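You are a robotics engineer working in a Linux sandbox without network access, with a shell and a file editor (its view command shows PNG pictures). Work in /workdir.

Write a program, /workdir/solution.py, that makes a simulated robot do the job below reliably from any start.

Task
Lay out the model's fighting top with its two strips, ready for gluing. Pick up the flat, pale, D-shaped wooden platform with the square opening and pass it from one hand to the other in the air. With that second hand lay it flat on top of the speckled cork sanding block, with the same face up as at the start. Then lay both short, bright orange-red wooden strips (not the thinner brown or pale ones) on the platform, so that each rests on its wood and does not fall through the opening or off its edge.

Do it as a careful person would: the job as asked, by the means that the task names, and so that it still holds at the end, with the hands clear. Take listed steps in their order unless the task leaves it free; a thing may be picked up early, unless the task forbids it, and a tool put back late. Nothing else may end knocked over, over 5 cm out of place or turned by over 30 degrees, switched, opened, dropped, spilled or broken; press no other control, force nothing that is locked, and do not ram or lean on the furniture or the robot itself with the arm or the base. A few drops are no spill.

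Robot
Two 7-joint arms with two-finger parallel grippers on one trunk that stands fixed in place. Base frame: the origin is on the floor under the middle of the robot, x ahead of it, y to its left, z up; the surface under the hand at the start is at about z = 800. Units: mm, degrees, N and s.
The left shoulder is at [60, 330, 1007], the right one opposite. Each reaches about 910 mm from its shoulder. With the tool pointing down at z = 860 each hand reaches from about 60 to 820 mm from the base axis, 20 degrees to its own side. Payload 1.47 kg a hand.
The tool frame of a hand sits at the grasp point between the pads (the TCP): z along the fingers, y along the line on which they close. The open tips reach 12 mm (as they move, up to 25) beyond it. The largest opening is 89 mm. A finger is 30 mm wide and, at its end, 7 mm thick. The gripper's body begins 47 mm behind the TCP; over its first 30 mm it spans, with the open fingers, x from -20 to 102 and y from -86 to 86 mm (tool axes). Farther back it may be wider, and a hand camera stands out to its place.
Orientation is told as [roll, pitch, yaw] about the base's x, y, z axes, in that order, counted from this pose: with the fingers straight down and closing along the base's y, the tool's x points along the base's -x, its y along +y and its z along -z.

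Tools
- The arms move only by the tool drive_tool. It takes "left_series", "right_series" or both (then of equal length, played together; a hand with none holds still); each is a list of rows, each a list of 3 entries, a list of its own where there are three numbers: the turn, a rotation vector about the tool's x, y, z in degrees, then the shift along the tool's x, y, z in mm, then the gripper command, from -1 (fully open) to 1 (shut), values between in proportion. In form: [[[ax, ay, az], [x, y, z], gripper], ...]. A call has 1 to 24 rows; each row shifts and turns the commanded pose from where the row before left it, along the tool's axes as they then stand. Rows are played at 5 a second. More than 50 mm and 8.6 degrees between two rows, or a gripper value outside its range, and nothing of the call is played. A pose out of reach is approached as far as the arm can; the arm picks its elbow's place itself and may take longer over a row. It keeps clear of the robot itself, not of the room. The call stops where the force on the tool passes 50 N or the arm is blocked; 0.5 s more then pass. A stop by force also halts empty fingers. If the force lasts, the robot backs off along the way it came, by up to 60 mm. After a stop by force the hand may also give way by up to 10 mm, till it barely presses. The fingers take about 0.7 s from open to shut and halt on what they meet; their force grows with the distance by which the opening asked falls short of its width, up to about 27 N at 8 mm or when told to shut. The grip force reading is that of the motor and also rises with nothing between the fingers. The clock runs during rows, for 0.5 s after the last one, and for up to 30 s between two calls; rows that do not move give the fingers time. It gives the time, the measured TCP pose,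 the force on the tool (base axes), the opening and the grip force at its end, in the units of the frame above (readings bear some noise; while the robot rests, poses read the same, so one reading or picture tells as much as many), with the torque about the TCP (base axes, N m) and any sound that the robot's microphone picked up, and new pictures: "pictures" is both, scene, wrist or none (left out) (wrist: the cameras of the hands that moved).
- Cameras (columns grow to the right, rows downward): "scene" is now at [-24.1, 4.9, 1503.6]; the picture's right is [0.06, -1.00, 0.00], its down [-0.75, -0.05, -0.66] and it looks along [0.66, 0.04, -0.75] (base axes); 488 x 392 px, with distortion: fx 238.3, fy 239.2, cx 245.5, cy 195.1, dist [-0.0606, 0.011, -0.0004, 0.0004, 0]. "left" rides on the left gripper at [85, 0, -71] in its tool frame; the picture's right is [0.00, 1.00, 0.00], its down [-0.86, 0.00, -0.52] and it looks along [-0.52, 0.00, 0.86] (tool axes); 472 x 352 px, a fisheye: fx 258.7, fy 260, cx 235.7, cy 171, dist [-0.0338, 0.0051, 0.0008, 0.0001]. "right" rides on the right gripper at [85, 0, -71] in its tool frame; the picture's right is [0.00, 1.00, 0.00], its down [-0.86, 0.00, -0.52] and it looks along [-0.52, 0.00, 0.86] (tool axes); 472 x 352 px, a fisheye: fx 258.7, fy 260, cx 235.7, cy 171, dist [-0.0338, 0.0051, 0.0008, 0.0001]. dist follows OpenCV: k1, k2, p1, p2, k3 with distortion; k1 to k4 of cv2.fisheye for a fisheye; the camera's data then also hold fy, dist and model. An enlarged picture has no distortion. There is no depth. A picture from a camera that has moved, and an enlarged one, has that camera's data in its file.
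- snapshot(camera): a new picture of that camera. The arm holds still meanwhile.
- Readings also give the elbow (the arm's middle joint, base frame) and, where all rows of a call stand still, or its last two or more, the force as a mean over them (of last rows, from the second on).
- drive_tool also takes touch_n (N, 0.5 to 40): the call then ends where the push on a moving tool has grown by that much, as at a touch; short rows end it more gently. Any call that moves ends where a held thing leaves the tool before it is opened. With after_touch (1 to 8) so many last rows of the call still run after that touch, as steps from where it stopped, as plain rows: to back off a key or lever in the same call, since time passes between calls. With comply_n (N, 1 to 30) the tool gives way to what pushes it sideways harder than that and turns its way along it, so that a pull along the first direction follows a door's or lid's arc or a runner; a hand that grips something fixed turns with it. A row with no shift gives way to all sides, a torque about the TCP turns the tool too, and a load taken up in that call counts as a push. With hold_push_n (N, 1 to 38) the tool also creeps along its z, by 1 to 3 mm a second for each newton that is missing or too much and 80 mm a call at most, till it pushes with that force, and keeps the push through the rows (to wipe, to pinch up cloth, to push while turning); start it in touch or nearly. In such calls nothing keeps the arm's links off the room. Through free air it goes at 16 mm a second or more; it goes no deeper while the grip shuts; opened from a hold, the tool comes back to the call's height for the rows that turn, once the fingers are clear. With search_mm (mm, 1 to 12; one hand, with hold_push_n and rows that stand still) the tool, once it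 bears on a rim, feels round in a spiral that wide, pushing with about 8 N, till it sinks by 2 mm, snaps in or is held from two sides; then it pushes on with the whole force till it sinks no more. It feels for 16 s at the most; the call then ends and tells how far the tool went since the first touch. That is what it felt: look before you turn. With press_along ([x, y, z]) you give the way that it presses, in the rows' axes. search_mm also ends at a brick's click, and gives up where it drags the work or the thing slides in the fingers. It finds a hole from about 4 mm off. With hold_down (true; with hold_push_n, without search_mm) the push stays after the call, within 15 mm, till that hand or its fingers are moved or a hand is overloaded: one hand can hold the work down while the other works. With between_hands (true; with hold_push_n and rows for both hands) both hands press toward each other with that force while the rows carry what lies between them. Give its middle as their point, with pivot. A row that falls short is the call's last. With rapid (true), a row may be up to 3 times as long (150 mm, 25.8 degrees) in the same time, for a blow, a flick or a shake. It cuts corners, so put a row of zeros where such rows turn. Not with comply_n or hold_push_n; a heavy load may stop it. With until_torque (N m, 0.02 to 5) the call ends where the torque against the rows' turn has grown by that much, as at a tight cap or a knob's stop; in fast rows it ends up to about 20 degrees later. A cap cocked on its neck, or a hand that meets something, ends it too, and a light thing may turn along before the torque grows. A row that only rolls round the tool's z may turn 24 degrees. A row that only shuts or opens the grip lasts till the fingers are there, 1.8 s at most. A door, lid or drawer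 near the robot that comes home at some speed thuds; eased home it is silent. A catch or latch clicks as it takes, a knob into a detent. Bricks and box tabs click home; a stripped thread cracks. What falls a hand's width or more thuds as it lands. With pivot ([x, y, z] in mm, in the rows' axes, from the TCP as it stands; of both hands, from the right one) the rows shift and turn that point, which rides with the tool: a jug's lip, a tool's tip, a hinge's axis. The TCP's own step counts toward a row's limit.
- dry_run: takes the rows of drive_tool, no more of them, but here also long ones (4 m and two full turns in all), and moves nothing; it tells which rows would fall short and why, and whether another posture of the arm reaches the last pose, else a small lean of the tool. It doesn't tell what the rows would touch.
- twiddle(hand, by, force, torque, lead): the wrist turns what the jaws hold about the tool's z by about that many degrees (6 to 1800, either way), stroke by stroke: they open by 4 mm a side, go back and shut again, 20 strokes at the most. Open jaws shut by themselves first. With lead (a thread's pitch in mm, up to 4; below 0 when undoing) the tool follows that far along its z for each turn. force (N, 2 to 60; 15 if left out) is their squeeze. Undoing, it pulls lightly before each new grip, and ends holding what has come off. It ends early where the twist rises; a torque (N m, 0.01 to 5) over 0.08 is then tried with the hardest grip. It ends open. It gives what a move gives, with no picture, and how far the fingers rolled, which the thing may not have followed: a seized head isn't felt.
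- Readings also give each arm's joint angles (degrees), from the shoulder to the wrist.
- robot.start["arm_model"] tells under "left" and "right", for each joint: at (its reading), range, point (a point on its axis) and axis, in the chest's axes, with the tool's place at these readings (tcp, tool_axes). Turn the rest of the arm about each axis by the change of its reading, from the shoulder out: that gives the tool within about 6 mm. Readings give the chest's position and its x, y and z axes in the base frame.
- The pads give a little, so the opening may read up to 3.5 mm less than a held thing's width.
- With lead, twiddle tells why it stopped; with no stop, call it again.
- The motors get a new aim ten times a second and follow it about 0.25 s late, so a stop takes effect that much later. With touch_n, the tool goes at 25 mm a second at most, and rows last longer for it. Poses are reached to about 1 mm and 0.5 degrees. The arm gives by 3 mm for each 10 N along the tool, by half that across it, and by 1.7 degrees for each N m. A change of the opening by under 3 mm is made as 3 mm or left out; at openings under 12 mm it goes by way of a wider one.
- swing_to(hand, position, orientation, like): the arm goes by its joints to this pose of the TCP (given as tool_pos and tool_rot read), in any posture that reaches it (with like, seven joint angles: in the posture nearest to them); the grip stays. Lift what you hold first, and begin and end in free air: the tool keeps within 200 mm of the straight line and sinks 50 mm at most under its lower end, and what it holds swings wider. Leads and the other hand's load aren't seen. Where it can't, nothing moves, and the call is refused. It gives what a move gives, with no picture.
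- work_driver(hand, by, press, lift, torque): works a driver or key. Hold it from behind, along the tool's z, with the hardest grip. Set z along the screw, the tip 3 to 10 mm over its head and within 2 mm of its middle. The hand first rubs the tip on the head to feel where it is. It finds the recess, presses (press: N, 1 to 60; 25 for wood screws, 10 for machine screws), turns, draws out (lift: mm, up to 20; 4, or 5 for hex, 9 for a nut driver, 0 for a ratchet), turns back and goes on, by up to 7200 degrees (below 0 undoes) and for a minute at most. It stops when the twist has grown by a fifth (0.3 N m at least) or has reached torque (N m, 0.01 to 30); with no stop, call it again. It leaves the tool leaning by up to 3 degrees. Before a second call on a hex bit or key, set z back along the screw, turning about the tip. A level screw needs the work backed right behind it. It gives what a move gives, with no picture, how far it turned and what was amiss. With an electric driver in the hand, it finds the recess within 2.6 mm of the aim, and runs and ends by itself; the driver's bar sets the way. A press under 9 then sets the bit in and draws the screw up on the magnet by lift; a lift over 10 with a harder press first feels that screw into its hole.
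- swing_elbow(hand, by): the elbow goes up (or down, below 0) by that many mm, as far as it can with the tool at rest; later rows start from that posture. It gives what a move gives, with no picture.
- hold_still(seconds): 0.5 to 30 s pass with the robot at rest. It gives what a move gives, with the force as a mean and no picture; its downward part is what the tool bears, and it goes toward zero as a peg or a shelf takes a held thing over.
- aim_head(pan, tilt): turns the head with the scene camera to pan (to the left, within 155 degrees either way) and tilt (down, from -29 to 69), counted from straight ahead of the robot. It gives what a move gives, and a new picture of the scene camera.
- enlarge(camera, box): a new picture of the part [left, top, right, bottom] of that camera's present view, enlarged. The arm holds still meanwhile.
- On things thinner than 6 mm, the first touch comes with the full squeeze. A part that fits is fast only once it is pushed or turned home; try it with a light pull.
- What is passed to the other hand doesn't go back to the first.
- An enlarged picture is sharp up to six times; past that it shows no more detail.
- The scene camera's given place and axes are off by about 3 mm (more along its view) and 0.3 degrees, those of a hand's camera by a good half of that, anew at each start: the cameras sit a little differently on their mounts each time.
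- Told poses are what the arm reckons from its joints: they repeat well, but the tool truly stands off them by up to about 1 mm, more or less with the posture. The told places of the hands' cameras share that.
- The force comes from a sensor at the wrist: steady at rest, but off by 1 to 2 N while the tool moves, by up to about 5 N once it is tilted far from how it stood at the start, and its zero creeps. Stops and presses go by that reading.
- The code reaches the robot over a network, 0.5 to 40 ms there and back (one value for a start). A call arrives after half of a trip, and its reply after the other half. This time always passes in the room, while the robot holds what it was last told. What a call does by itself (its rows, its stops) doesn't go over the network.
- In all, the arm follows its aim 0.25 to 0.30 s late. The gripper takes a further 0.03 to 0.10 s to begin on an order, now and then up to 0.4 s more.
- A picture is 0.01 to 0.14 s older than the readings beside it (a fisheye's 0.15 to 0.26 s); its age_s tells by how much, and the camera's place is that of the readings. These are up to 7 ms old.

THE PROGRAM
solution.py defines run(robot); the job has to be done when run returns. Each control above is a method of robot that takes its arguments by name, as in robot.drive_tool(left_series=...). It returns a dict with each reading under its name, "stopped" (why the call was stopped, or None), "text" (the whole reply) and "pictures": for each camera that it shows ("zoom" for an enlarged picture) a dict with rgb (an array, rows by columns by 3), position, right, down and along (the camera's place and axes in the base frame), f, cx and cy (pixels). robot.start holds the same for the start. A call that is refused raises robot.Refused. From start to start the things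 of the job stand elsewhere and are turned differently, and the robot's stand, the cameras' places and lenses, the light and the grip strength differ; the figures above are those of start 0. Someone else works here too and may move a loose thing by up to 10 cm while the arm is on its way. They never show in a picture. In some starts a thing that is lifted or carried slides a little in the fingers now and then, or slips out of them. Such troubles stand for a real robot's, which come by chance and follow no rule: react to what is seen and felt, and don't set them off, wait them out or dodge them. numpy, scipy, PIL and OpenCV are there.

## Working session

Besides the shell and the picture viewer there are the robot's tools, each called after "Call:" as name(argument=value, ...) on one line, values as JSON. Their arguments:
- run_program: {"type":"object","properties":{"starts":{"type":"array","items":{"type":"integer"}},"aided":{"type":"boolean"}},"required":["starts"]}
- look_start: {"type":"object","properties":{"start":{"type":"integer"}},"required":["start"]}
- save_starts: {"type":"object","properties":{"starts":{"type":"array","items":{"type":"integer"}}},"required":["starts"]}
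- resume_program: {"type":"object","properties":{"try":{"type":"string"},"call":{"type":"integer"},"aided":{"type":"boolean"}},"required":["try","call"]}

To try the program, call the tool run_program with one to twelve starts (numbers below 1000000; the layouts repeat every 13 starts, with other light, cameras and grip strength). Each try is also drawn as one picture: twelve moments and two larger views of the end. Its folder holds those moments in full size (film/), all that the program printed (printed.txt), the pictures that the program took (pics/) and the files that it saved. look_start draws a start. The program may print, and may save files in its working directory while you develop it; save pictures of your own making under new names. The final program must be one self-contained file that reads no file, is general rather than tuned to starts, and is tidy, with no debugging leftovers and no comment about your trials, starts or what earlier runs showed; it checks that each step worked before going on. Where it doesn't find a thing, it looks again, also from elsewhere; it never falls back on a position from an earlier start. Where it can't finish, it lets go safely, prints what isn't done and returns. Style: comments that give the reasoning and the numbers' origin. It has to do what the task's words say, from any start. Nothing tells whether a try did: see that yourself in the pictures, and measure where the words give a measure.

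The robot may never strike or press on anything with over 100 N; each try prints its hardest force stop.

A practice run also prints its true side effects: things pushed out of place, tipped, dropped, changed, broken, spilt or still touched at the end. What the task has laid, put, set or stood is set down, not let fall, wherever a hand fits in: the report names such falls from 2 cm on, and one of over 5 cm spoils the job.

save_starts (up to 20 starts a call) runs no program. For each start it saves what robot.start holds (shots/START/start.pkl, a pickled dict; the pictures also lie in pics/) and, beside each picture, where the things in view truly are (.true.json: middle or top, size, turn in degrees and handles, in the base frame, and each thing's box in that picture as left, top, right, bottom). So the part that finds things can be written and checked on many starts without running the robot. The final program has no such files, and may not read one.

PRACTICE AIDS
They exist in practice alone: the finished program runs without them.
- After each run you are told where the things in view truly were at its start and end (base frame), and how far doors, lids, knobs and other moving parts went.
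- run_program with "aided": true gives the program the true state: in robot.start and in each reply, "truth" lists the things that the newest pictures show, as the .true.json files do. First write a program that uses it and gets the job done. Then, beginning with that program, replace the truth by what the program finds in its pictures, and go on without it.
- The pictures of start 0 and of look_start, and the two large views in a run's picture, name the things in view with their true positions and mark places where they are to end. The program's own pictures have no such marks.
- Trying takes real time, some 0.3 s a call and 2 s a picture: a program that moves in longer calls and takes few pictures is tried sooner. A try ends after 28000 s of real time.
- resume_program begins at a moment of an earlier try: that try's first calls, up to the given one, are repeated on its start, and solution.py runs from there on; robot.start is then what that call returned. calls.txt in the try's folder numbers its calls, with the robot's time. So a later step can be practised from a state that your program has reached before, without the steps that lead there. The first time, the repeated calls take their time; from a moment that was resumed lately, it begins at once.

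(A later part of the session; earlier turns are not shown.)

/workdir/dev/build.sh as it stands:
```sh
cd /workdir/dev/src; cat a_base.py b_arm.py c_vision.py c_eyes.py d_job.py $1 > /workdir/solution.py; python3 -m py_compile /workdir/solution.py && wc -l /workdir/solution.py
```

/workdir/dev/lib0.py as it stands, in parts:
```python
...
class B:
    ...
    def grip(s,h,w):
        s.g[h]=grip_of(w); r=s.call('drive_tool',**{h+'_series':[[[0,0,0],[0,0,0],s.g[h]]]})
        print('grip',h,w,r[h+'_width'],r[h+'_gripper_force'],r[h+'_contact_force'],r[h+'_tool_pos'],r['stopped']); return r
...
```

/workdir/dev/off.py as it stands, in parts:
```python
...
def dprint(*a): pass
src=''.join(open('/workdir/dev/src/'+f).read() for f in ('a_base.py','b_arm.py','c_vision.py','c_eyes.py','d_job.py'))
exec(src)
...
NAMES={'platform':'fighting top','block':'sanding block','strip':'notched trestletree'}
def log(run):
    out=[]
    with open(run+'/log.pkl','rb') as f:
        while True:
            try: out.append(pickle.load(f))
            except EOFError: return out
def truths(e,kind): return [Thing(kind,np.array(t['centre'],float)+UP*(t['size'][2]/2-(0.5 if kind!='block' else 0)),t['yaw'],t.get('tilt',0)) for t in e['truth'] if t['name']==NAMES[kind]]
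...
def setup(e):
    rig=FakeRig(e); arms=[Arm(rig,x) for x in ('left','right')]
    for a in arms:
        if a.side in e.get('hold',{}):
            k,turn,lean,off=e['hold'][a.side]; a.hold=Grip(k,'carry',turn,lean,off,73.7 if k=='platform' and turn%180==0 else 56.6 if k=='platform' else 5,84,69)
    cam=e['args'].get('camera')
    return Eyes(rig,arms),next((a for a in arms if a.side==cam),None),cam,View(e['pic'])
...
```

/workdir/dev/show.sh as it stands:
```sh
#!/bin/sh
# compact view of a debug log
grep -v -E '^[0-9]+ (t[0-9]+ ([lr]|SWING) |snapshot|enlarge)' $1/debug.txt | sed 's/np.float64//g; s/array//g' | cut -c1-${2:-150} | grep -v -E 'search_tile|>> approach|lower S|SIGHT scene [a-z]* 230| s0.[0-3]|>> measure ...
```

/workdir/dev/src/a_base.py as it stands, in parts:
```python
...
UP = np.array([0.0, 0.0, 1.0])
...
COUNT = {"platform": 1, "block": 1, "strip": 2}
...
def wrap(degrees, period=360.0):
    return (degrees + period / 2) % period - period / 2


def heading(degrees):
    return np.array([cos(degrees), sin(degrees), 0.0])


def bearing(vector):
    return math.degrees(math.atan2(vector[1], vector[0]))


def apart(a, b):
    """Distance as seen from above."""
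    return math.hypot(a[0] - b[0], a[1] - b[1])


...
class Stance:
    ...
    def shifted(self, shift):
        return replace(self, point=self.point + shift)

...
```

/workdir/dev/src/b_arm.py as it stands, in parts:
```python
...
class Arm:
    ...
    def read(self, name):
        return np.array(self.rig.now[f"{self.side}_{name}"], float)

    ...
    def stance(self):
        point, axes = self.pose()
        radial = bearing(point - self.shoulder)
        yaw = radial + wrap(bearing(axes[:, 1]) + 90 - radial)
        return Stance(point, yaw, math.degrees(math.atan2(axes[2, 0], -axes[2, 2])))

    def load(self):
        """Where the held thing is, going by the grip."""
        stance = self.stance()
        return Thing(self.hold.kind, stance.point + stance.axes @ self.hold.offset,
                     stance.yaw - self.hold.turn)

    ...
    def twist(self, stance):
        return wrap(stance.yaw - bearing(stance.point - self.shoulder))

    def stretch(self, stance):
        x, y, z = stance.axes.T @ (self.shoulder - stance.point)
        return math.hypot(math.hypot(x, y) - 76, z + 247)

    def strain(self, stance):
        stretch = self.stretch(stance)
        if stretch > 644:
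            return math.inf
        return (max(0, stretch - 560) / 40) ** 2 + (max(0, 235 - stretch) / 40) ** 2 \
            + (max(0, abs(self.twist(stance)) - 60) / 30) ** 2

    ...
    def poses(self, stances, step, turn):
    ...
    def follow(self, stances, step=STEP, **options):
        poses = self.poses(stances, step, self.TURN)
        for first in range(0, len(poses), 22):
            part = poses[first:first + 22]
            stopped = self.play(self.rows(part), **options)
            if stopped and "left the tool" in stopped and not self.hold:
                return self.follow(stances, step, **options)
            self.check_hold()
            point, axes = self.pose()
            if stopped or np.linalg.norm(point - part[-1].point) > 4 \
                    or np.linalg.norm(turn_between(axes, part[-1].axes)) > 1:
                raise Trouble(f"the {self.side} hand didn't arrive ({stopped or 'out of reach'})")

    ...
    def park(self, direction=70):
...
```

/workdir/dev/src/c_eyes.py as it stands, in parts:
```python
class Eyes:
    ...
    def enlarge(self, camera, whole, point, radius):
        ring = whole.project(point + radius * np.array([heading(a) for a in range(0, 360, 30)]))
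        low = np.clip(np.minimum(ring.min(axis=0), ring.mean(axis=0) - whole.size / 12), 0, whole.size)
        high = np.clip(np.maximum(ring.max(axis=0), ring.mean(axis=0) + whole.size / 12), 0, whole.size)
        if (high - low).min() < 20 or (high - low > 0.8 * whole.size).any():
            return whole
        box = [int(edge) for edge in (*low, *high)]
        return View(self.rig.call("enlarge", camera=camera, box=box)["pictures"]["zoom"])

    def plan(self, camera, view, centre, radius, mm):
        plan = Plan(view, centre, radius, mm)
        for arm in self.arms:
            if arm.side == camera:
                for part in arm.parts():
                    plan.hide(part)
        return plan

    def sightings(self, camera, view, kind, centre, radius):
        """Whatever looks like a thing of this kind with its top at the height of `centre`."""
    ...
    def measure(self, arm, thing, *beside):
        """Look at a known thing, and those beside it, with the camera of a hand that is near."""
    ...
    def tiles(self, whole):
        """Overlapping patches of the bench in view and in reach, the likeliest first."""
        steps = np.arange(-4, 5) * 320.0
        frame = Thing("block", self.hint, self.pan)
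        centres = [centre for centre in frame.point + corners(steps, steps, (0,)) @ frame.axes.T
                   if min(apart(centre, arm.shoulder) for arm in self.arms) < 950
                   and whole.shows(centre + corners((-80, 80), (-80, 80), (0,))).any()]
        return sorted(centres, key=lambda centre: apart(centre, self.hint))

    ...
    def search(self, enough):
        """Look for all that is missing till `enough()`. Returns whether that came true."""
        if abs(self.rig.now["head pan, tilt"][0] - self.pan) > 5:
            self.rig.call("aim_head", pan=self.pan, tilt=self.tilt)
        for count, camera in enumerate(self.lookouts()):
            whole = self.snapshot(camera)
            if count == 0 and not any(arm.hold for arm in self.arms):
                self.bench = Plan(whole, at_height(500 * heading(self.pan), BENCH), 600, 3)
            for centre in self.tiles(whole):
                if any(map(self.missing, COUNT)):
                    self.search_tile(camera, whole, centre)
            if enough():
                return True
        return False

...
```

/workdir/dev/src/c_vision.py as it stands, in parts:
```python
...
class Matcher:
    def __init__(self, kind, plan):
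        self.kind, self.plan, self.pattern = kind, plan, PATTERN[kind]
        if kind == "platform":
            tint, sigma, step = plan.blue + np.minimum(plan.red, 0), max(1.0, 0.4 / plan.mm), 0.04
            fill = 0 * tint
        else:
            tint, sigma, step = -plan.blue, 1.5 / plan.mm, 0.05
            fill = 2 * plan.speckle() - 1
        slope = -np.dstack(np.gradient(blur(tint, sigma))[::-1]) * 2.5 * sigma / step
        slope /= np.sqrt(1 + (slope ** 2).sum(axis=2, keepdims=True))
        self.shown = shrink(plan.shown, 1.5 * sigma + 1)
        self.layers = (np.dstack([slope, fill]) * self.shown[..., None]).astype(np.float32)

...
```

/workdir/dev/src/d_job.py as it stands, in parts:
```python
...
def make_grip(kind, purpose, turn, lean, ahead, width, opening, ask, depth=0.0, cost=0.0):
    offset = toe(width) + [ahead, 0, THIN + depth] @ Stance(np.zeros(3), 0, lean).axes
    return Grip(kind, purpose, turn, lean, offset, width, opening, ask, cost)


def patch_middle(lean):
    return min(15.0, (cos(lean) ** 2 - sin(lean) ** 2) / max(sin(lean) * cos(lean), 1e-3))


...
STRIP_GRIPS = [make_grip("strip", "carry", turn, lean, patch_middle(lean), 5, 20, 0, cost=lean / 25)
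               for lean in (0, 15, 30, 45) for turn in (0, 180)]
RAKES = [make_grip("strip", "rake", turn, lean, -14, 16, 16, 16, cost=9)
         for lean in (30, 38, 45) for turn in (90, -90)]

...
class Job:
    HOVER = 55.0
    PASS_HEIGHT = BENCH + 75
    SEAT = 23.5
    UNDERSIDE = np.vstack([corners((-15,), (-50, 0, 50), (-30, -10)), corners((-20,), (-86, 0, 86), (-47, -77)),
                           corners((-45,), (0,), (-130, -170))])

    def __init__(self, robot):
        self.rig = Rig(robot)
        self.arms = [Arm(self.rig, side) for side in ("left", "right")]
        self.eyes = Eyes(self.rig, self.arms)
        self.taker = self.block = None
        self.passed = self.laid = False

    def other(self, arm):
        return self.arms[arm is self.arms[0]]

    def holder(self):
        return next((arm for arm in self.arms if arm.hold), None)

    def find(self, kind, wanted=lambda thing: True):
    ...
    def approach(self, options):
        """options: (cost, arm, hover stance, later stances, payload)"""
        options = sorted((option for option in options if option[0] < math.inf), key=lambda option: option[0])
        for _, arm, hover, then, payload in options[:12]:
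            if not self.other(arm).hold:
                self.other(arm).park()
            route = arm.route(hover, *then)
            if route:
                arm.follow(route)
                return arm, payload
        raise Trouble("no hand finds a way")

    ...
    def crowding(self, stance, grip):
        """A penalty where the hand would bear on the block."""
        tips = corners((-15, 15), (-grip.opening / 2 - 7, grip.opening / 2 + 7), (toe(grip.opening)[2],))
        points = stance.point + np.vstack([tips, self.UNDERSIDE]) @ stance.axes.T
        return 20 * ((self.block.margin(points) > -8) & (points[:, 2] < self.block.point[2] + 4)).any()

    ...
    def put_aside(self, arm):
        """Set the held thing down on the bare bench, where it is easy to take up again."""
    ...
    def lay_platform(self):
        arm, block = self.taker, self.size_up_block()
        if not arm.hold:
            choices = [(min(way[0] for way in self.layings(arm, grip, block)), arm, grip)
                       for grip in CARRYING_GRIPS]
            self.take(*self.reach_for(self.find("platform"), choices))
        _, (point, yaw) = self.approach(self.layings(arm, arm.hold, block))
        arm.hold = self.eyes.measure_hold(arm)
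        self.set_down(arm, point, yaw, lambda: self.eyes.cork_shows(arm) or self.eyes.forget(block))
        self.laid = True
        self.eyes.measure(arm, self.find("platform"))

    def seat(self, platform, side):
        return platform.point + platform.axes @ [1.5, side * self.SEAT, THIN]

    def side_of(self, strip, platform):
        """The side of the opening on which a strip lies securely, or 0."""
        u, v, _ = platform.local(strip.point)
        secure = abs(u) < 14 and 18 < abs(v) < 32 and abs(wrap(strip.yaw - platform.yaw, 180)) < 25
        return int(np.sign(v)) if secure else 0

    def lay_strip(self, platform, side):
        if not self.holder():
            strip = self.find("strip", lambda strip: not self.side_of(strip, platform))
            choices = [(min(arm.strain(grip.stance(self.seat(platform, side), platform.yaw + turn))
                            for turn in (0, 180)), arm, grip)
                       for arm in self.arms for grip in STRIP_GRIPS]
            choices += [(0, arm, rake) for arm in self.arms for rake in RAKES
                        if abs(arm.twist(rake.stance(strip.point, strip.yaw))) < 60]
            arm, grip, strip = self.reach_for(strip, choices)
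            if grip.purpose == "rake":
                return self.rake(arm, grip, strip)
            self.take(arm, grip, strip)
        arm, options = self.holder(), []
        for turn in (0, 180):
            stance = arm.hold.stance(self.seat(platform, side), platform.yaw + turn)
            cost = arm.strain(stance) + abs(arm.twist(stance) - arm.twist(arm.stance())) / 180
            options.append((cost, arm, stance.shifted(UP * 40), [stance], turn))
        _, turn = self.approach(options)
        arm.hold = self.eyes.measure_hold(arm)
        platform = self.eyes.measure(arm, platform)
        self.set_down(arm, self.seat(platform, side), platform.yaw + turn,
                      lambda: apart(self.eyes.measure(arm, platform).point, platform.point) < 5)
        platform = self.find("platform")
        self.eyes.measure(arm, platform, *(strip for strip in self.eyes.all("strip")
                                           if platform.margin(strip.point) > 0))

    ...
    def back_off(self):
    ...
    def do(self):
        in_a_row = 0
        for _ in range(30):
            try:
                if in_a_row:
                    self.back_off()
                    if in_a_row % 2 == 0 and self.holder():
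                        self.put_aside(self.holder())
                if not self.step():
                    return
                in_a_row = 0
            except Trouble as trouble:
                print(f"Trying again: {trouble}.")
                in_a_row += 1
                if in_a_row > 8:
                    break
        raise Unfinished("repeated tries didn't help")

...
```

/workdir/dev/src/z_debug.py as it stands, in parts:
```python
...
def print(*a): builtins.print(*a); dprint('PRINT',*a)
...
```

View /tmp/m.png

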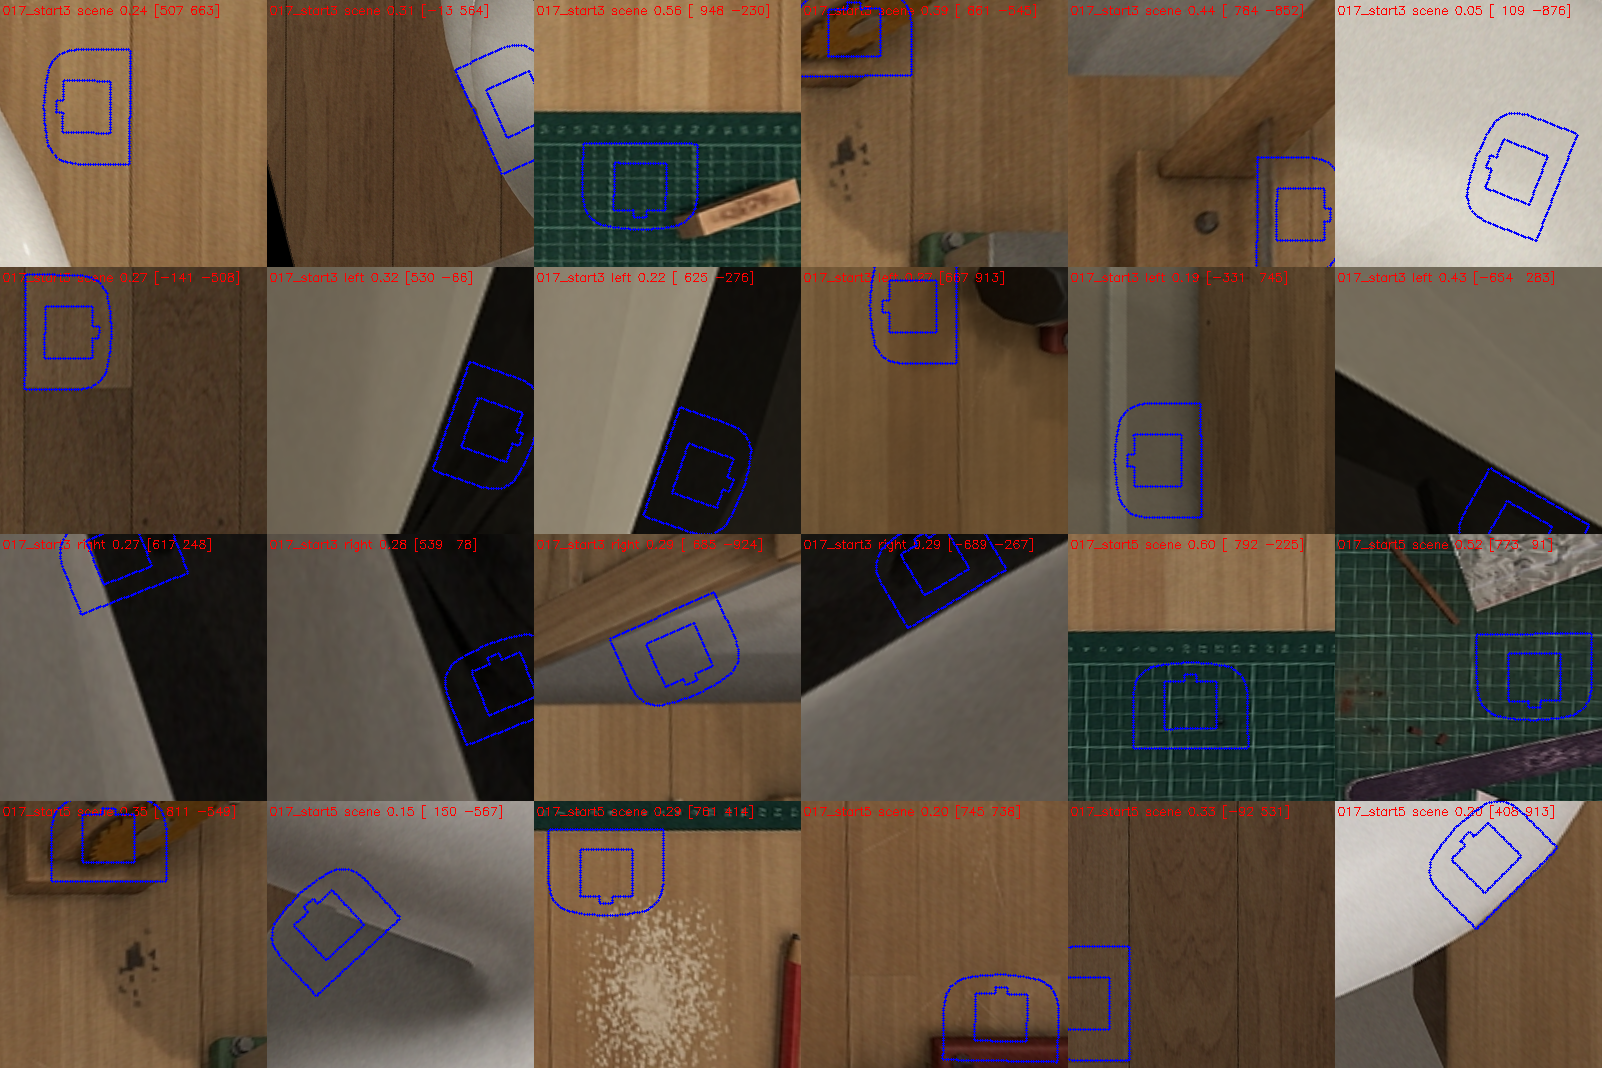

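View /workdir/start0/pics/000_scene.png

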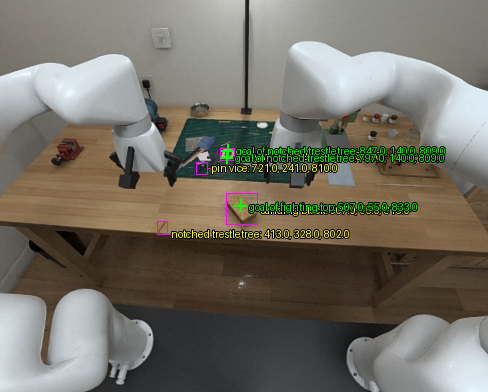

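```bash
cd /workdir && cat > /tmp/a.py <<'E'
from off import *
import json
class R: pass
for s in range(53):
    st=pickle.load(open(f'shots/{s}/start.pkl','rb'))
    rig=R(); rig.now=st; arms=[Arm(rig,x) for x in('left','right')]
    T={}
    for c in('scene','left','right'):
        for t in json.load(open(f'shots/{s}/pics/000_{c}.true.json'))['things']: T[(t['name'],tuple(t['centre']))]=t
    if s<13 or s%13==5:
      out=f"{s:2d} pan {st['head pan, tilt'][0]:5.1f} "
      for t in T.values():
        if t['name'] in NAMES.values():
            c=np.array(t['centre']); a=min(arms,key=lambda a:apart(a.shoulder,c))
            out+=f"| {t['name'][:4]} {c[0]:.0f},{c[1]:.0f} y{t['yaw']:.0f} d{apart(a.shoulder,c):.0f} tw{wrap(t['yaw']-bearing(c-a.shoulder),180):.0f} "
      print(out)
a=arms[1]
for lean in(45,50,55,60,65,70):
    g=make_grip("strip","carry",0,lean,patch_middle(lean),5,20,0)
    print(lean,[round(a.stretch(g.stance(np.array([921,-221,804.5+h]),24))) for h in (0,55)])
E
PYTHONPATH=dev:$PYTHONPATH python3 /tmp/a.py; sh dev/show.sh runs/018_start5 200 | tail -60
```

```text
 0 pan   3.6 | figh 822,140 y86 d785 tw-80 | sand 507,55 y39 d525 tw71 | notc 732,-151 y-131 d695 tw34 | notc 413,328 y162 d353 tw-18 
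 1 pan  -1.7 | figh 731,97 y-86 d710 tw-67 | sand 432,45 y147 d469 tw4 | notc 782,-160 y97 d742 tw84 | notc 550,-52 y-150 d563 tw0 
 2 pan  -4.3 | figh 831,97 y-86 d805 tw-69 | sand 570,-103 y-10 d558 tw-34 | notc 745,-197 y-6 d698 tw-17 | notc 491,46 y-115 d516 tw-82 
 3 pan -14.5 | figh 781,97 y-86 d758 tw-68 | sand 438,-43 y-119 d475 tw24 | notc 775,-166 y65 d734 tw52 | notc 423,227 y-100 d377 tw-84 
 4 pan   2.5 | figh 781,97 y-86 d758 tw-68 | sand 452,-43 y-163 d486 tw-19 | notc 887,-166 y91 d843 tw80 | notc 585,405 y-116 d530 tw56 
 5 pan   2.9 | figh 781,97 y-86 d758 tw-68 | sand 464,-134 y-180 d449 tw-26 | notc 921,-221 y24 d868 tw17 | notc 456,-28 y-78 d498 tw65 
 6 pan   3.7 | figh 731,97 y-86 d710 tw-67 | sand 523,-161 y104 d493 tw84 | notc 710,-143 y113 d676 tw-83 | notc 471,221 y79 d425 tw-86 
 7 pan  -1.6 | figh 731,97 y-86 d710 tw-67 | sand 511,12 y5 d552 tw40 | notc 356,127 y-83 d359 tw-49 
 8 pan   2.5 | figh 781,97 y-86 d758 tw-68 | sand 445,-91 y-99 d453 tw49 | notc 774,-227 y-168 d721 tw4 | notc 485,188 y74 d448 tw-88 
 9 pan  56.0 | figh 483,621 y-41 d513 tw-76 | sand 374,303 y90 d315 tw-85 | notc 786,495 y-158 d745 tw9 | notc 123,467 y171 d151 tw-74 
10 pan  11.7 | figh 781,97 y-86 d758 tw-68 | sand 451,42 y-167 d485 tw49 | notc 705,-178 y-155 d662 tw12 | notc 471,366 y180 d412 tw-5 
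11 pan  12.3 | figh 731,147 y-86 d695 tw-71 | sand 453,105 y-26 d453 tw4 | notc 743,-107 y-173 d718 tw-11 | notc 442,9 y-49 d499 tw-9 
12 pan  52.2 | figh 389,573 y-135 d409 tw9 | sand 374,408 y-120 d324 tw46 | notc 716,500 y-105 d678 tw60 | notc 246,368 y-34 d190 tw-46 
18 pan   8.0 | figh 781,97 y-86 d758 tw-68 | sand 464,-134 y-180 d449 tw-26 | notc 456,-28 y-78 d498 tw65 
31 pan   7.4 | figh 781,97 y-86 d758 tw-68 | sand 464,-134 y-180 d449 tw-26 | notc 456,-28 y-78 d498 tw65 
44 pan   3.5 | figh 781,97 y-86 d758 tw-68 | sand 464,-134 y-180 d449 tw-26 | notc 456,-28 y-78 d498 tw65 
45 [641, 639]
50 [631, 627]
55 [624, 618]
60 [618, 611]
65 [615, 607]
70 [614, 604]
   hold fits [(0.85, 0.0), (0.85, 0.2), (0.85, 0.2)]
   HOLD after [ 8.5 -0.  38.4] 60.3 err [-0.   0.6  1.1] 1.0 tilt 0
>> set_down right [ 463.3 -136.   833. ] 180.01502090115682 
<< lower 1.1233197481406023
   cork [[1. 1. 1. 1. 1. 1. 1. 1. 1.]]
   SIGHT right platform 80 [ 463.5 -133.5  833. ] 179.6 s0.84 err [ 0.5  2.5 -0.5] 0.6 tilt 0
>> lay_strip ('platform', ([ 463.5, -133.5,  833. ]), (179.6)) 1
>> reach_for ('strip', ([459. , -25.3, 804.5]), 100.4) 
<< approach ('left', ('carry', 180, 0))
      blob [455.9 -31.5 804.5] 53.0 x 5.2 red 0.80 light 4.0
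   SIGHT left strip 65 [455.9 -31.5 804.5] 102.0 s0.80 err [-0.1 -3.5  1. ] 0.0 tilt 0
<< lower -1.4909083394701383
>> take left ('carry', 180, 0) ('strip', ([455.9, -31.5, 804.5]), 102.0)
<< approach ('left', 0)
   HOLD before [ 0.   0.  21.9] 0 err [ 2.9 -0.4  0.5] 0.4 tilt 1
   HOLD after [ 0.   0.  21.9] -0.0 err [ 2.9 -0.4  0.5] 0.4 tilt 1
   SIGHT left platform 80 [ 463.8 -137.5  833. ] 179.6 s0.84 err [ 0.8 -1.5 -0.5] 0.6 tilt 0
>> set_down left [ 462.2 -161.   836. ] 179.58358124074402 
<< lower 0.18544150137256565
   SIGHT left platform 80 [ 464.9 -137.7  833. ] 180.4 s0.84 err [ 1.9 -1.7  0.5] 1.4 tilt 0
   SIGHT left platform 80 [ 463.8 -137.3  833. ] 179.6 s0.83 err [ 0.8 -1.3 -0.5] 0.6 tilt 0
      blob [ 461.9 -162.2  836. ] 55.4 x 4.8 red 0.74 light 4.3
   SIGHT left strip 65 [ 461.9 -162.2  836. ] 180.0 s0.74 err [ 1.9 -1.2 -0.5] -0.0 tilt 0
>> lay_strip ('platform', ([ 463.8, -137.3,  833. ]), (179.6)) -1
>> reach_for ('strip', ([ 923.9, -219.9,  804.5]), -155.6) 
PRINT Trying again: no hand finds a way.
>> back_off
>> lay_strip ('platform', ([ 463.8, -137.3,  833. ]), (179.6)) -1
>> reach_for ('strip', ([ 923.9, -219.9,  804.5]), -155.6) 
PRINT Trying again: no hand finds a way.
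>> back_off
>> lay_strip ('platform', ([ 463.8, -137.3,  833. ]), (179.6)) -1
>> reach_for ('strip', ([ 923.9, -219.9,  804.5]), -155.6) 
PRINT Trying again: no hand finds a way.
>> back_off
>> lay_strip ('platform', ([ 463.8, -137.3,  833. ]), (179.6)) -1
>> reach_for ('strip', ([ 923.9, -219.9,  804.5]), -155.6) 
PRINT Trying again: no hand finds a way.
>> back_off
>> lay_strip ('platform', ([ 463.8, -137.3,  833. ]), (179.6)) -1
>> reach_for ('strip', ([ 923.9, -219.9,  804.5]), -155.6) 
PRINT Trying again: no hand finds a way.
>> back_off
>> lay_strip ('platform', ([ 463.8, -137.3,  833. ]), (179.6)) -1
>> reach_for ('strip', ([ 923.9, -219.9,  804.5]), -155.6) 
PRINT Trying again: no hand finds a way.
>> back_off
>> lay_strip ('platform', ([ 463.8, -137.3,  833. ]), (179.6)) -1
>> reach_for ('strip', ([ 923.9, -219.9,  804.5]), -155.6) 
PRINT Trying again: no hand finds a way.
>> back_off
>> lay_strip ('platform', ([ 463.8, -137.3,  833. ]), (179.6)) -1
>> reach_for ('strip', ([ 923.9, -219.9,  804.5]), -155.6) 
PRINT Trying again: no hand finds a way.
>> back_off
>> lay_strip ('platform', ([ 463.8, -137.3,  833. ]), (179.6)) -1
>> reach_for ('strip', ([ 923.9, -219.9,  804.5]), -155.6) 
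PRINT Trying again: no hand finds a way.
PRINT Not done: laying 1 of the strips; repeated tries didn't help.
>> back_off
```

```bash
cd /workdir && for r in runs/018_start8 runs/018_start3; do grep -n -B8 -A6 "didn't arrive" $r/debug.txt | grep -v SIGHT | cut -c1-190; echo; done; grep -n -B3 -A3 DRY runs/018_start11/debug.txt | cut -c1-220 | head -60
```

```text
68->> search_tile scene  [607.5 987.4 800. ]
69-27 enlarge {'camera': 'scene', 'box': [0, 191, 90, 266]}
70->> search_tile scene  [287.8 973.5 800. ]
71-28 enlarge {'camera': 'scene', 'box': [0, 237, 47, 375]}
72->> search_tile scene  [ 371.6 -944.7  800. ]
73-29 enlarge {'camera': 'scene', 'box': [444, 237, 488, 375]}
74->> approach 
75-31 t78 l 24 p [409.5 -47.2 928.8] r [  0.  30. 133.] q [-41 -45  82 133  76  43 -51] ez 1217 w 88.8 F [ 0.1  0.5 -0.2] 
76:PRINT Trying again: the left hand didn't arrive (out of reach).
77->> back_off
78-32 t80 l 6 p [368.9  -2.8 989.8] r [ -0.  30. 133.] q [-24 -52  61 140  67  53 -46] ez 1206 w 88.8 F [-0.1  0.5 -0.3] 
79-33 t83 SWING left p [ 198.1  705.4 1089.5] q [-81 -31   8 132   6  59  -5] ez 1284 None
80->> pass_platform
81->> size_up_block
82->> search 

463-      blob [ 832.8 -203.1  804.5] 50.5 x 4.7 red 0.65 light 4.4
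465-234 enlarge {'camera': 'scene', 'box': [197, 81, 278, 146]}
466-      blob [ 832.1 -203.3  804.5] 52.3 x 5.0 red 0.70 light 4.4
468->> reach_for ('strip', array([ 832.1, -203.3,  804.5]), -150.3) 
469->> approach 
470-236 t470 r 24 p [ 828.9 -209.9  884.1] r [   0.   45. -151.] q [-24  55  42  82 -33  13  -9] ez 1138 w 88.9 F [ 0.  -1.   0.3] 
471:PRINT Trying again: the right hand didn't arrive (out of reach).
472->> back_off
473-237 t472 r 7 p [ 791.4 -230.7  926.4] r [   0.   45. -151.] q [-34  46  47  94 -31  12  -9] ez 1183 w 88.9 F [ 0.  -1.   0.1] 
474-238 t474 r 6 p [ 694.6 -244.3  990.5] r [   0.   45. -151.] q [-59  29  68 117 -24  11 -11] ez 1252 w 88.9 F [ 0.  -0.9  0.2] 
475-239 t476 SWING right p [ 196.5 -706.3 1090.2] q [-80 -31   8 131   6  59  -5] ez 1283 None
476->> lay_strip ('platform', array([441.6, -40.1, 833. ]), np.float64(242.1)) -1
477->> reach_for ('strip', array([ 832.1, -203.3,  804.5]), -150.3) 

344->> approach 
345-172 t341 l 6 p [390.6 115.5 989.8] r [ -0.   0. 153.] q [-36 -33  58 127  29  73 -19] ez 1267 w 88.8 F [-0.2 -0.4 -0.2] 
346-173 t344 SWING left p [ 198.1  705.4 1090.5] q [-58 -31  -8 131  -6  59   5] ez 1283 None
347:174 DRY right hand would fall short: row 5, 6, 7 (row 5: joint 1 at its end (1 is at the shoulder); short by 121.0 mm and 11.0 degrees; another posture of the arm reaches the las
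348:175 DRY right hand would fall short: row 8, 9, 10 (row 8: joint 1 at its end (1 is at the shoulder); short by 120.0 mm and 0.0 degrees; another posture of the arm reaches the las
349:176 DRY right hand would fall short: row 8, 9, 10 (row 8: joint 1, 6 at its end (1 is at the shoulder); short by 147.0 mm and 5.0 degrees; another posture of the arm reaches the 
350:177 DRY right hand would fall short: row 5, 6, 7 (row 5: the arm is stretched; short by 22.0 mm and 2.0 degrees; another posture of the arm reaches the last pose)
351:178 DRY right hand would fall short: row 8, 9, 10 (row 8: joint 1 at its end (1 is at the shoulder); short by 40.0 mm and 0.0 degrees; another posture of the arm reaches the last
352:179 DRY right hand would fall short: row 8, 9, 10 (row 8: the arm is stretched; short by 31.0 mm and 2.0 degrees; another posture of the arm reaches the last pose)
353-181 t349 r 24 p [ 721.6 -104.9  884.7] r [  -0.   45. -174.] q [  29   44   -4   71  151  -24 -136] ez 1180 w 88.8 F [ 0.5 -0.1 -0.4] 
354-<< approach ('right', ('carry', 180, 45))
355->> measure right ('strip', array([ 728.5, -104.7,  804.5]), -173.7)
--
370-191 t360 r 1 p [ 736.4 -108.5  832. ] r [  -0.   45. -173.] q [  29   50   -5   70  148  -19 -132] ez 1152 w 4.8 F [ 0.  -0.2 -0.2] 
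371-192 t361 r 5 p [ 736.2 -108.2  887. ] r [  -0.   45. -173.] q [  24   46    2   67  146  -26 -136] ez 1169 w 4.8 F [ 0.2 -0.8 -0.5] 
372->> approach 
373:193 DRY right hand would fall short: row 3, 4, 5 (row 3: the arm is stretched; short by 31.0 mm and 3.0 degrees; another posture of the arm reaches the last pose)
374:194 DRY right hand would fall short: row 4, 5, 6 (row 4: the arm is stretched; short by 20.0 mm and 0.0 degrees; another posture of the arm reaches the last pose)
375:195 DRY right hand would fall short: row 3, 4, 5, 6, 7, 8 (row 3: joint 7 at its end (1 is at the shoulder); short by 18.0 mm and 7.0 degrees; another posture of the arm reaches 
376-197 t367 r 24 p [501.7 -55.6 898.4] r [ -0.  45. -63.] q [  56   30  -49  106   64   85 -135] ez 1243 w 4.8 F [ 0.6 -0.9  0.2] 
377-198 t370 r 13 p [467.8 123.1 900.5] r [  0.  45. -26.] q [  50   55  -34   57   61  106 -133] ez 1136 w 4.8 F [ 0.6 -0.9  0.3] 
378-<< approach ('right', 180)
```

```bash
cd /workdir && python3 - <<'E'
import re
def sub(f,a,b):
    p='dev/src/'+f; s=open(p).read(); assert s.count(a)==1,(f,a,s.count(a)); open(p,'w').write(s.replace(a,b))
sub('c_eyes.py',"ring.mean(axis=0) - whole.size / 12","ring.mean(axis=0) - whole.size / 24")
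sub('c_eyes.py',"ring.mean(axis=0) + whole.size / 12","ring.mean(axis=0) + whole.size / 24")
sub('c_vision.py',"""        self.layers = (np.dstack([slope, fill])""","""        slope *= (cv2.dilate(plan.red, np.ones((5, 5))) > 0)[..., None]
        self.layers = (np.dstack([slope, fill])""")
sub('c_eyes.py',"""if min(apart(centre, arm.shoulder) for arm in self.arms) < 950
""","""if min(apart(centre, arm.shoulder) for arm in self.arms) < 1000
                   and centre @ heading(self.pan) > 100
""")
sub('c_eyes.py',"""                if any(map(self.missing, COUNT)):
""","""                if any(map(self.missing, COUNT)) and (apart(centre, self.hint) < 500 or not enough()):
""")
E
cat > /tmp/a.py <<'E'
from off import *
for run in sorted(glob.glob('runs/01[78]_*')):
    for e in log(run):
        if e['name']!='enlarge' or not e['tag'].endswith('measure') or 'reach_for' in e['tag'] or 'size_up' in e['tag']: continue
        eyes,arm,cam,v=setup(e)
        P=truths(e,'platform'); B=truths(e,'block')
        if not P or not B: continue
        eyes.known=[P[0]]
        r=eyes.sightings(cam,v,'block',B[0].point,105)
        s=max(r,key=lambda t:t.score)
        print(run[5:],e['n'],e['tag'],cam,round(arm.stance().lean),f'{s.score:.2f}',(s.point-B[0].point),round(wrap(s.yaw-B[0].yaw,180),1),[round(t.score,2) for t in r])
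E
PYTHONPATH=dev:$PYTHONPATH python3 /tmp/a.py
```

```text
017_start0 62 lay_platform/measure right 60 0.79 [-3.9 -3.5  0. ] -1.8 [0.79, 0.79]
017_start0 72 lay_platform/measure right 60 0.82 [-1.  -1.6  0. ] -0.8 [0.82, 0.26]
017_start0 91 lay_strip/measure right 15 0.69 [ 1.3 -1.9  0. ] -1.1 [0.69, 0.62]
017_start0 97 lay_strip/set_down/measure right 15 0.78 [ 1.8 -3.1  0. ] 0.1 [0.78, 0.33]
017_start0 102 lay_strip/measure right 15 0.67 [6.1 1.3 0. ] -1.2 [0.67, 0.43]
017_start0 128 lay_strip/measure left 0 0.80 [-1.5  1.6  0. ] -1.3 [0.8, 0.32]
017_start0 134 lay_strip/set_down/measure left 0 0.74 [-0.2  0.9  0. ] 1.2 [0.74, 0.4]
017_start0 139 lay_strip/measure left 0 0.70 [1.2 2.8 0. ] -0.3 [0.7, 0.38]
017_start3 46 lay_platform/measure right 60 0.86 [-2.1 -1.6  0. ] 0.0 [0.86, 0.82]
017_start3 65 lay_platform/measure right 55 0.88 [-1.9 -1.9  0. ] 0.5 [0.88, 0.83]
017_start3 120 lay_platform/measure right 32 0.92 [ 0.8 -0.7  0. ] -0.4 [0.92, 0.75]
017_start3 130 lay_platform/measure right 31 0.83 [-0.1  0.5  0. ] -1.0 [0.83, 0.54]
017_start3 183 lay_strip/measure right 0 0.87 [3.2 2.5 0. ] -0.9 [0.87, 0.46]
017_start3 189 lay_strip/set_down/measure right 0 0.82 [2.6 1.5 0. ] -1.0 [0.47, 0.82]
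017_start3 194 lay_strip/measure right 0 0.84 [3.  2.3 0. ] -0.7 [0.84, 0.53]
017_start3 284 lay_strip/measure right 30 0.86 [ 0.9 -0.2  0. ] -0.8 [0.86, 0.25]
017_start3 290 lay_strip/set_down/measure right 30 0.67 [0.8 0.5 0. ] -1.1 [0.67, 0.31]
017_start3 295 lay_strip/measure right 30 0.83 [0.5 0.7 0. ] -1.3 [0.83, 0.42]
017_start5 42 lay_platform/measure right 60 0.82 [-2. -0.  0.] 0.0 [0.82, 0.69]
017_start5 63 lay_platform/measure right 57 0.84 [-2. -0.  0.] 0.0 [0.84, 0.67]
017_start5 136 lay_platform/measure right 20 0.91 [-0.  3.  0.] 0.0 [0.91, 0.91]
017_start5 146 lay_platform/measure right 18 0.88 [3. 3. 0.] 0.0 [0.88, 0.42]
017_start5 166 lay_strip/measure left 0 0.87 [ 1. -1.  0.] -0.0 [0.87, 0.34]
017_start5 172 lay_strip/set_down/measure left 0 0.81 [ 3. -2.  0.] -0.0 [0.81, 0.4]
017_start5 177 lay_strip/measure left 0 0.85 [ 1.5 -1.4  0. ] 0.5 [0.85, 0.28]
017_start5 264 lay_strip/measure right 45 0.84 [0.5 3.  0. ] 1.1 [0.84, 0.3]
017_start5 270 lay_strip/set_down/measure right 45 0.67 [0.  3.1 0. ] 1.8 [0.67, 0.24]
017_start5 275 lay_strip/measure right 45 0.88 [0.7 5.4 0. ] -0.8 [0.88, 0.4]
018_start11 139 lay_platform/measure right 60 0.85 [-2.5  1.1  0. ] 0.6 [0.85, 0.31]
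018_start11 160 lay_strip/measure left 0 0.80 [ 1.7 -0.9  0. ] 0.5 [0.8, 0.4]
018_start11 166 lay_strip/set_down/measure left 0 0.81 [-0.3 -0.3  0. ] 1.0 [0.81, 0.62]
018_start11 171 lay_strip/measure left 0 0.80 [ 1.8 -1.   0. ] 0.5 [0.8, 0.37]
018_start11 202 lay_strip/measure right 45 0.49 [3.3 0.7 0. ] 0.7 [0.49, 0.15]
018_start11 208 lay_strip/set_down/measure right 45 0.54 [3.4 1.7 0. ] 1.0 [0.54, 0.28]
018_start11 213 lay_strip/measure right 45 0.75 [3.1 1.  0. ] 0.8 [0.75, 0.36]
018_start3 180 lay_platform/measure right 60 0.82 [ 0.4 -2.5  0. ] 0.7 [0.82, 0.38]
018_start3 212 lay_strip/measure right 0 0.84 [2.3 1.5 0. ] 0.2 [0.84, 0.49]
018_start3 218 lay_strip/set_down/measure right 0 0.79 [2.4 1.5 0. ] -0.4 [0.47, 0.79]
018_start3 223 lay_strip/measure right 0 0.82 [3.  1.9 0. ] 0.4 [0.82, 0.52]
018_start3 256 lay_strip/measure right 45 0.53 [ 1.3 -0.8  0. ] 0.6 [0.53, 0.19]
018_start3 262 lay_strip/set_down/measure right 45 0.57 [-0.8 -1.2  0. ] -1.6 [0.57, 0.25]
018_start3 267 lay_strip/measure right 45 0.78 [ 2.2 -0.1  0. ] 1.0 [0.78, 0.29]
018_start5 124 lay_platform/measure right 61 0.91 [-0.3  2.5  0. ] 0.6 [0.91, 0.34]
018_start5 144 lay_strip/measure left 0 0.88 [ 0. -2.  0.] 0.0 [0.88, 0.35]
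018_start5 150 lay_strip/set_down/measure left 0 0.83 [ 1.8 -3.6  0. ] -0.7 [0.83, 0.46]
018_start5 155 lay_strip/measure left 0 0.84 [ 1.6 -2.4  0. ] 0.7 [0.84, 0.84]
018_start6 147 lay_platform/measure right 60 0.88 [ 0.8 -2.8  0. ] 0.3 [0.88, 0.4]
018_start6 169 lay_strip/measure left 45 0.63 [ 2.  -2.1  0. ] 1.2 [0.63, 0.22]
018_start6 175 lay_strip/set_down/measure left 45 0.65 [ 2.9 -0.7  0. ] -0.5 [0.65, 0.19]
018_start6 180 lay_strip/measure left 45 0.89 [1.5 0.6 0. ] 0.5 [0.89, 0.39]
018_start6 200 lay_strip/measure right 15 0.87 [0.5 1.2 0. ] 1.1 [0.87, 0.33]
018_start6 206 lay_strip/set_down/measure right 15 0.83 [-0.8  2.4  0. ] 0.7 [0.83, 0.26]
018_start6 211 lay_strip/measure right 15 0.87 [ 0.2 -0.2  0. ] 0.2 [0.87, 0.35]
018_start7 163 lay_platform/measure right 60 0.89 [-2.7  0.7  0. ] 0.8 [0.89, 0.44]
018_start7 180 lay_strip/measure right 45 0.64 [-0.7  1.4  0. ] -0.9 [0.64, 0.18]
018_start7 186 lay_strip/set_down/measure right 45 0.57 [-0.2  0.5  0. ] 0.6 [0.57, 0.57]
018_start7 191 lay_strip/measure right 45 0.90 [-3.   0.3  0. ] 0.8 [0.9, 0.39]
018_start7 211 lay_strip/measure left 0 0.77 [0.4 0.9 0. ] -0.3 [0.77, 0.23]
018_start7 217 lay_strip/set_down/measure left 0 0.73 [0.3 1.1 0. ] -0.2 [0.73, 0.61]
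018_start7 222 lay_strip/measure left 0 0.73 [3.  0.8 0. ] 0.4 [0.7, 0.73]
018_start8 139 lay_platform/measure right 60 0.81 [ 0.2 -2.1  0. ] 0.6 [0.81, 0.81]
018_start8 156 lay_strip/measure right 15 0.86 [0.5 1.4 0. ] -0.5 [0.86, 0.37]
018_start8 162 lay_strip/set_down/measure right 15 0.83 [0.8 1.1 0. ] 0.7 [0.83, 0.28]
018_start8 167 lay_strip/measure right 15 0.86 [1.1 0.7 0. ] 0.2 [0.86, 0.38]
018_start8 184 lay_strip/measure right 15 0.85 [1.2 0.7 0. ] 0.2 [0.85, 0.28]
018_start8 190 lay_strip/set_down/measure right 15 0.81 [0.8 0.9 0. ] 0.7 [0.81, 0.36]
018_start8 195 lay_strip/measure right 15 0.84 [0.7 1.3 0. ] 0.3 [0.84, 0.31]
```

```bash
cd /workdir && cat > dev/ed.py <<'E'
def sub(f,a,b):
    p='/workdir/dev/src/'+f; s=open(p).read(); assert s.count(a)==1,(f,a,s.count(a)); open(p,'w').write(s.replace(a,b))
E
PYTHONPATH=dev:$PYTHONPATH python3 - <<'E'
from ed import sub
sub('d_job.py',"for lean in (0, 15, 30, 45) for turn in (0, 180)]","for lean in (0, 15, 30, 45, 60) for turn in (0, 180)]")
sub('d_job.py',"for lean in (30, 38, 45) for turn in (90, -90)]","for lean in (30, 38, 45, 55) for turn in (90, -90)]")
sub('d_job.py','''RAKES = [make_grip("strip", "rake", turn, lean, -14, 16, 16, 16, cost=9)''','''RAKES = [make_grip("strip", "rake", turn, lean, -14, 16, 16, 16, cost=7 + lean / 15)''')
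sub('d_job.py',"points[:, 2] < self.block.point[2] + 4","points[:, 2] < self.block.point[2] + 10")
sub('d_job.py',"""        self.eyes.measure(arm, self.find("platform"))
""","""        self.eyes.measure(arm, self.find("platform"), block)
        self.block = self.find("block")
""")
sub('d_job.py',"""            choices = [(min(arm.strain(grip.stance(self.seat(platform, side), platform.yaw + turn))
                            for turn in (0, 180)), arm, grip)
""","""            choices = [(min(self.REGRIP, *(way[0] for way in self.seatings(arm, grip, platform, side))), arm, grip)
""")
sub('d_job.py',"""        arm, options = self.holder(), []
        for turn in (0, 180):
            stance = arm.hold.stance(self.seat(platform, side), platform.yaw + turn)
            cost = arm.strain(stance) + abs(arm.twist(stance) - arm.twist(arm.stance())) / 180
            options.append((cost, arm, stance.shifted(UP * 40), [stance], turn))
        _, turn""","""        arm = self.holder()
        options = list(self.seatings(arm, arm.hold, platform, side))
        if min(option[0] for option in options) > self.REGRIP:
            return self.put_aside(arm)
        _, turn""")
sub('d_job.py',"""    def side_of(self""","""    def seatings(self, arm, grip, platform, side):
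        \"\"\"Options for laying a strip on its seat: either end may point forward.\"\"\"
        for turn in (0, 180):
            stance = grip.stance(self.seat(platform, side), platform.yaw + turn)
            yield arm.strain(stance), arm, stance.shifted(UP * 40), [stance], turn

    def side_of(self""")
sub('d_job.py',"    SEAT = 23.5\n","    SEAT = 23.5\n    REGRIP = 10.0\n")
sub('d_job.py',"""            if not self.other(arm).hold:
                self.other(arm).park()
            route""","""            for each in self.arms:
                if not each.hold:
                    each.park()
            route""")
sub('b_arm.py',"""            + (max(0, abs(self.twist(stance)) - 60) / 30) ** 2""","""            + (max(0, abs(self.twist(stance)) - 60) / 30) ** 2 + stretch / 1000""")
sub('b_arm.py',"""            part = poses[first:first + 22]
""","""            part = poses[first:first + 22]
            slack = 4 + 0.01 * step * len(part)
""")
sub('b_arm.py',"part[-1].point) > 4 ","part[-1].point) > slack ")
sub('d_job.py',"""                    if in_a_row % 2 == 0 and self.holder():
                        self.put_aside(self.holder())
""","""                    if in_a_row % 2 == 0 and self.holder():
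                        self.put_aside(self.holder())
                        self.back_off()
                    if in_a_row % 3 == 0:
                        self.eyes.known = []
""")
E
sh dev/build.sh z_debug.py
```

```text
1146 /workdir/solution.py
```

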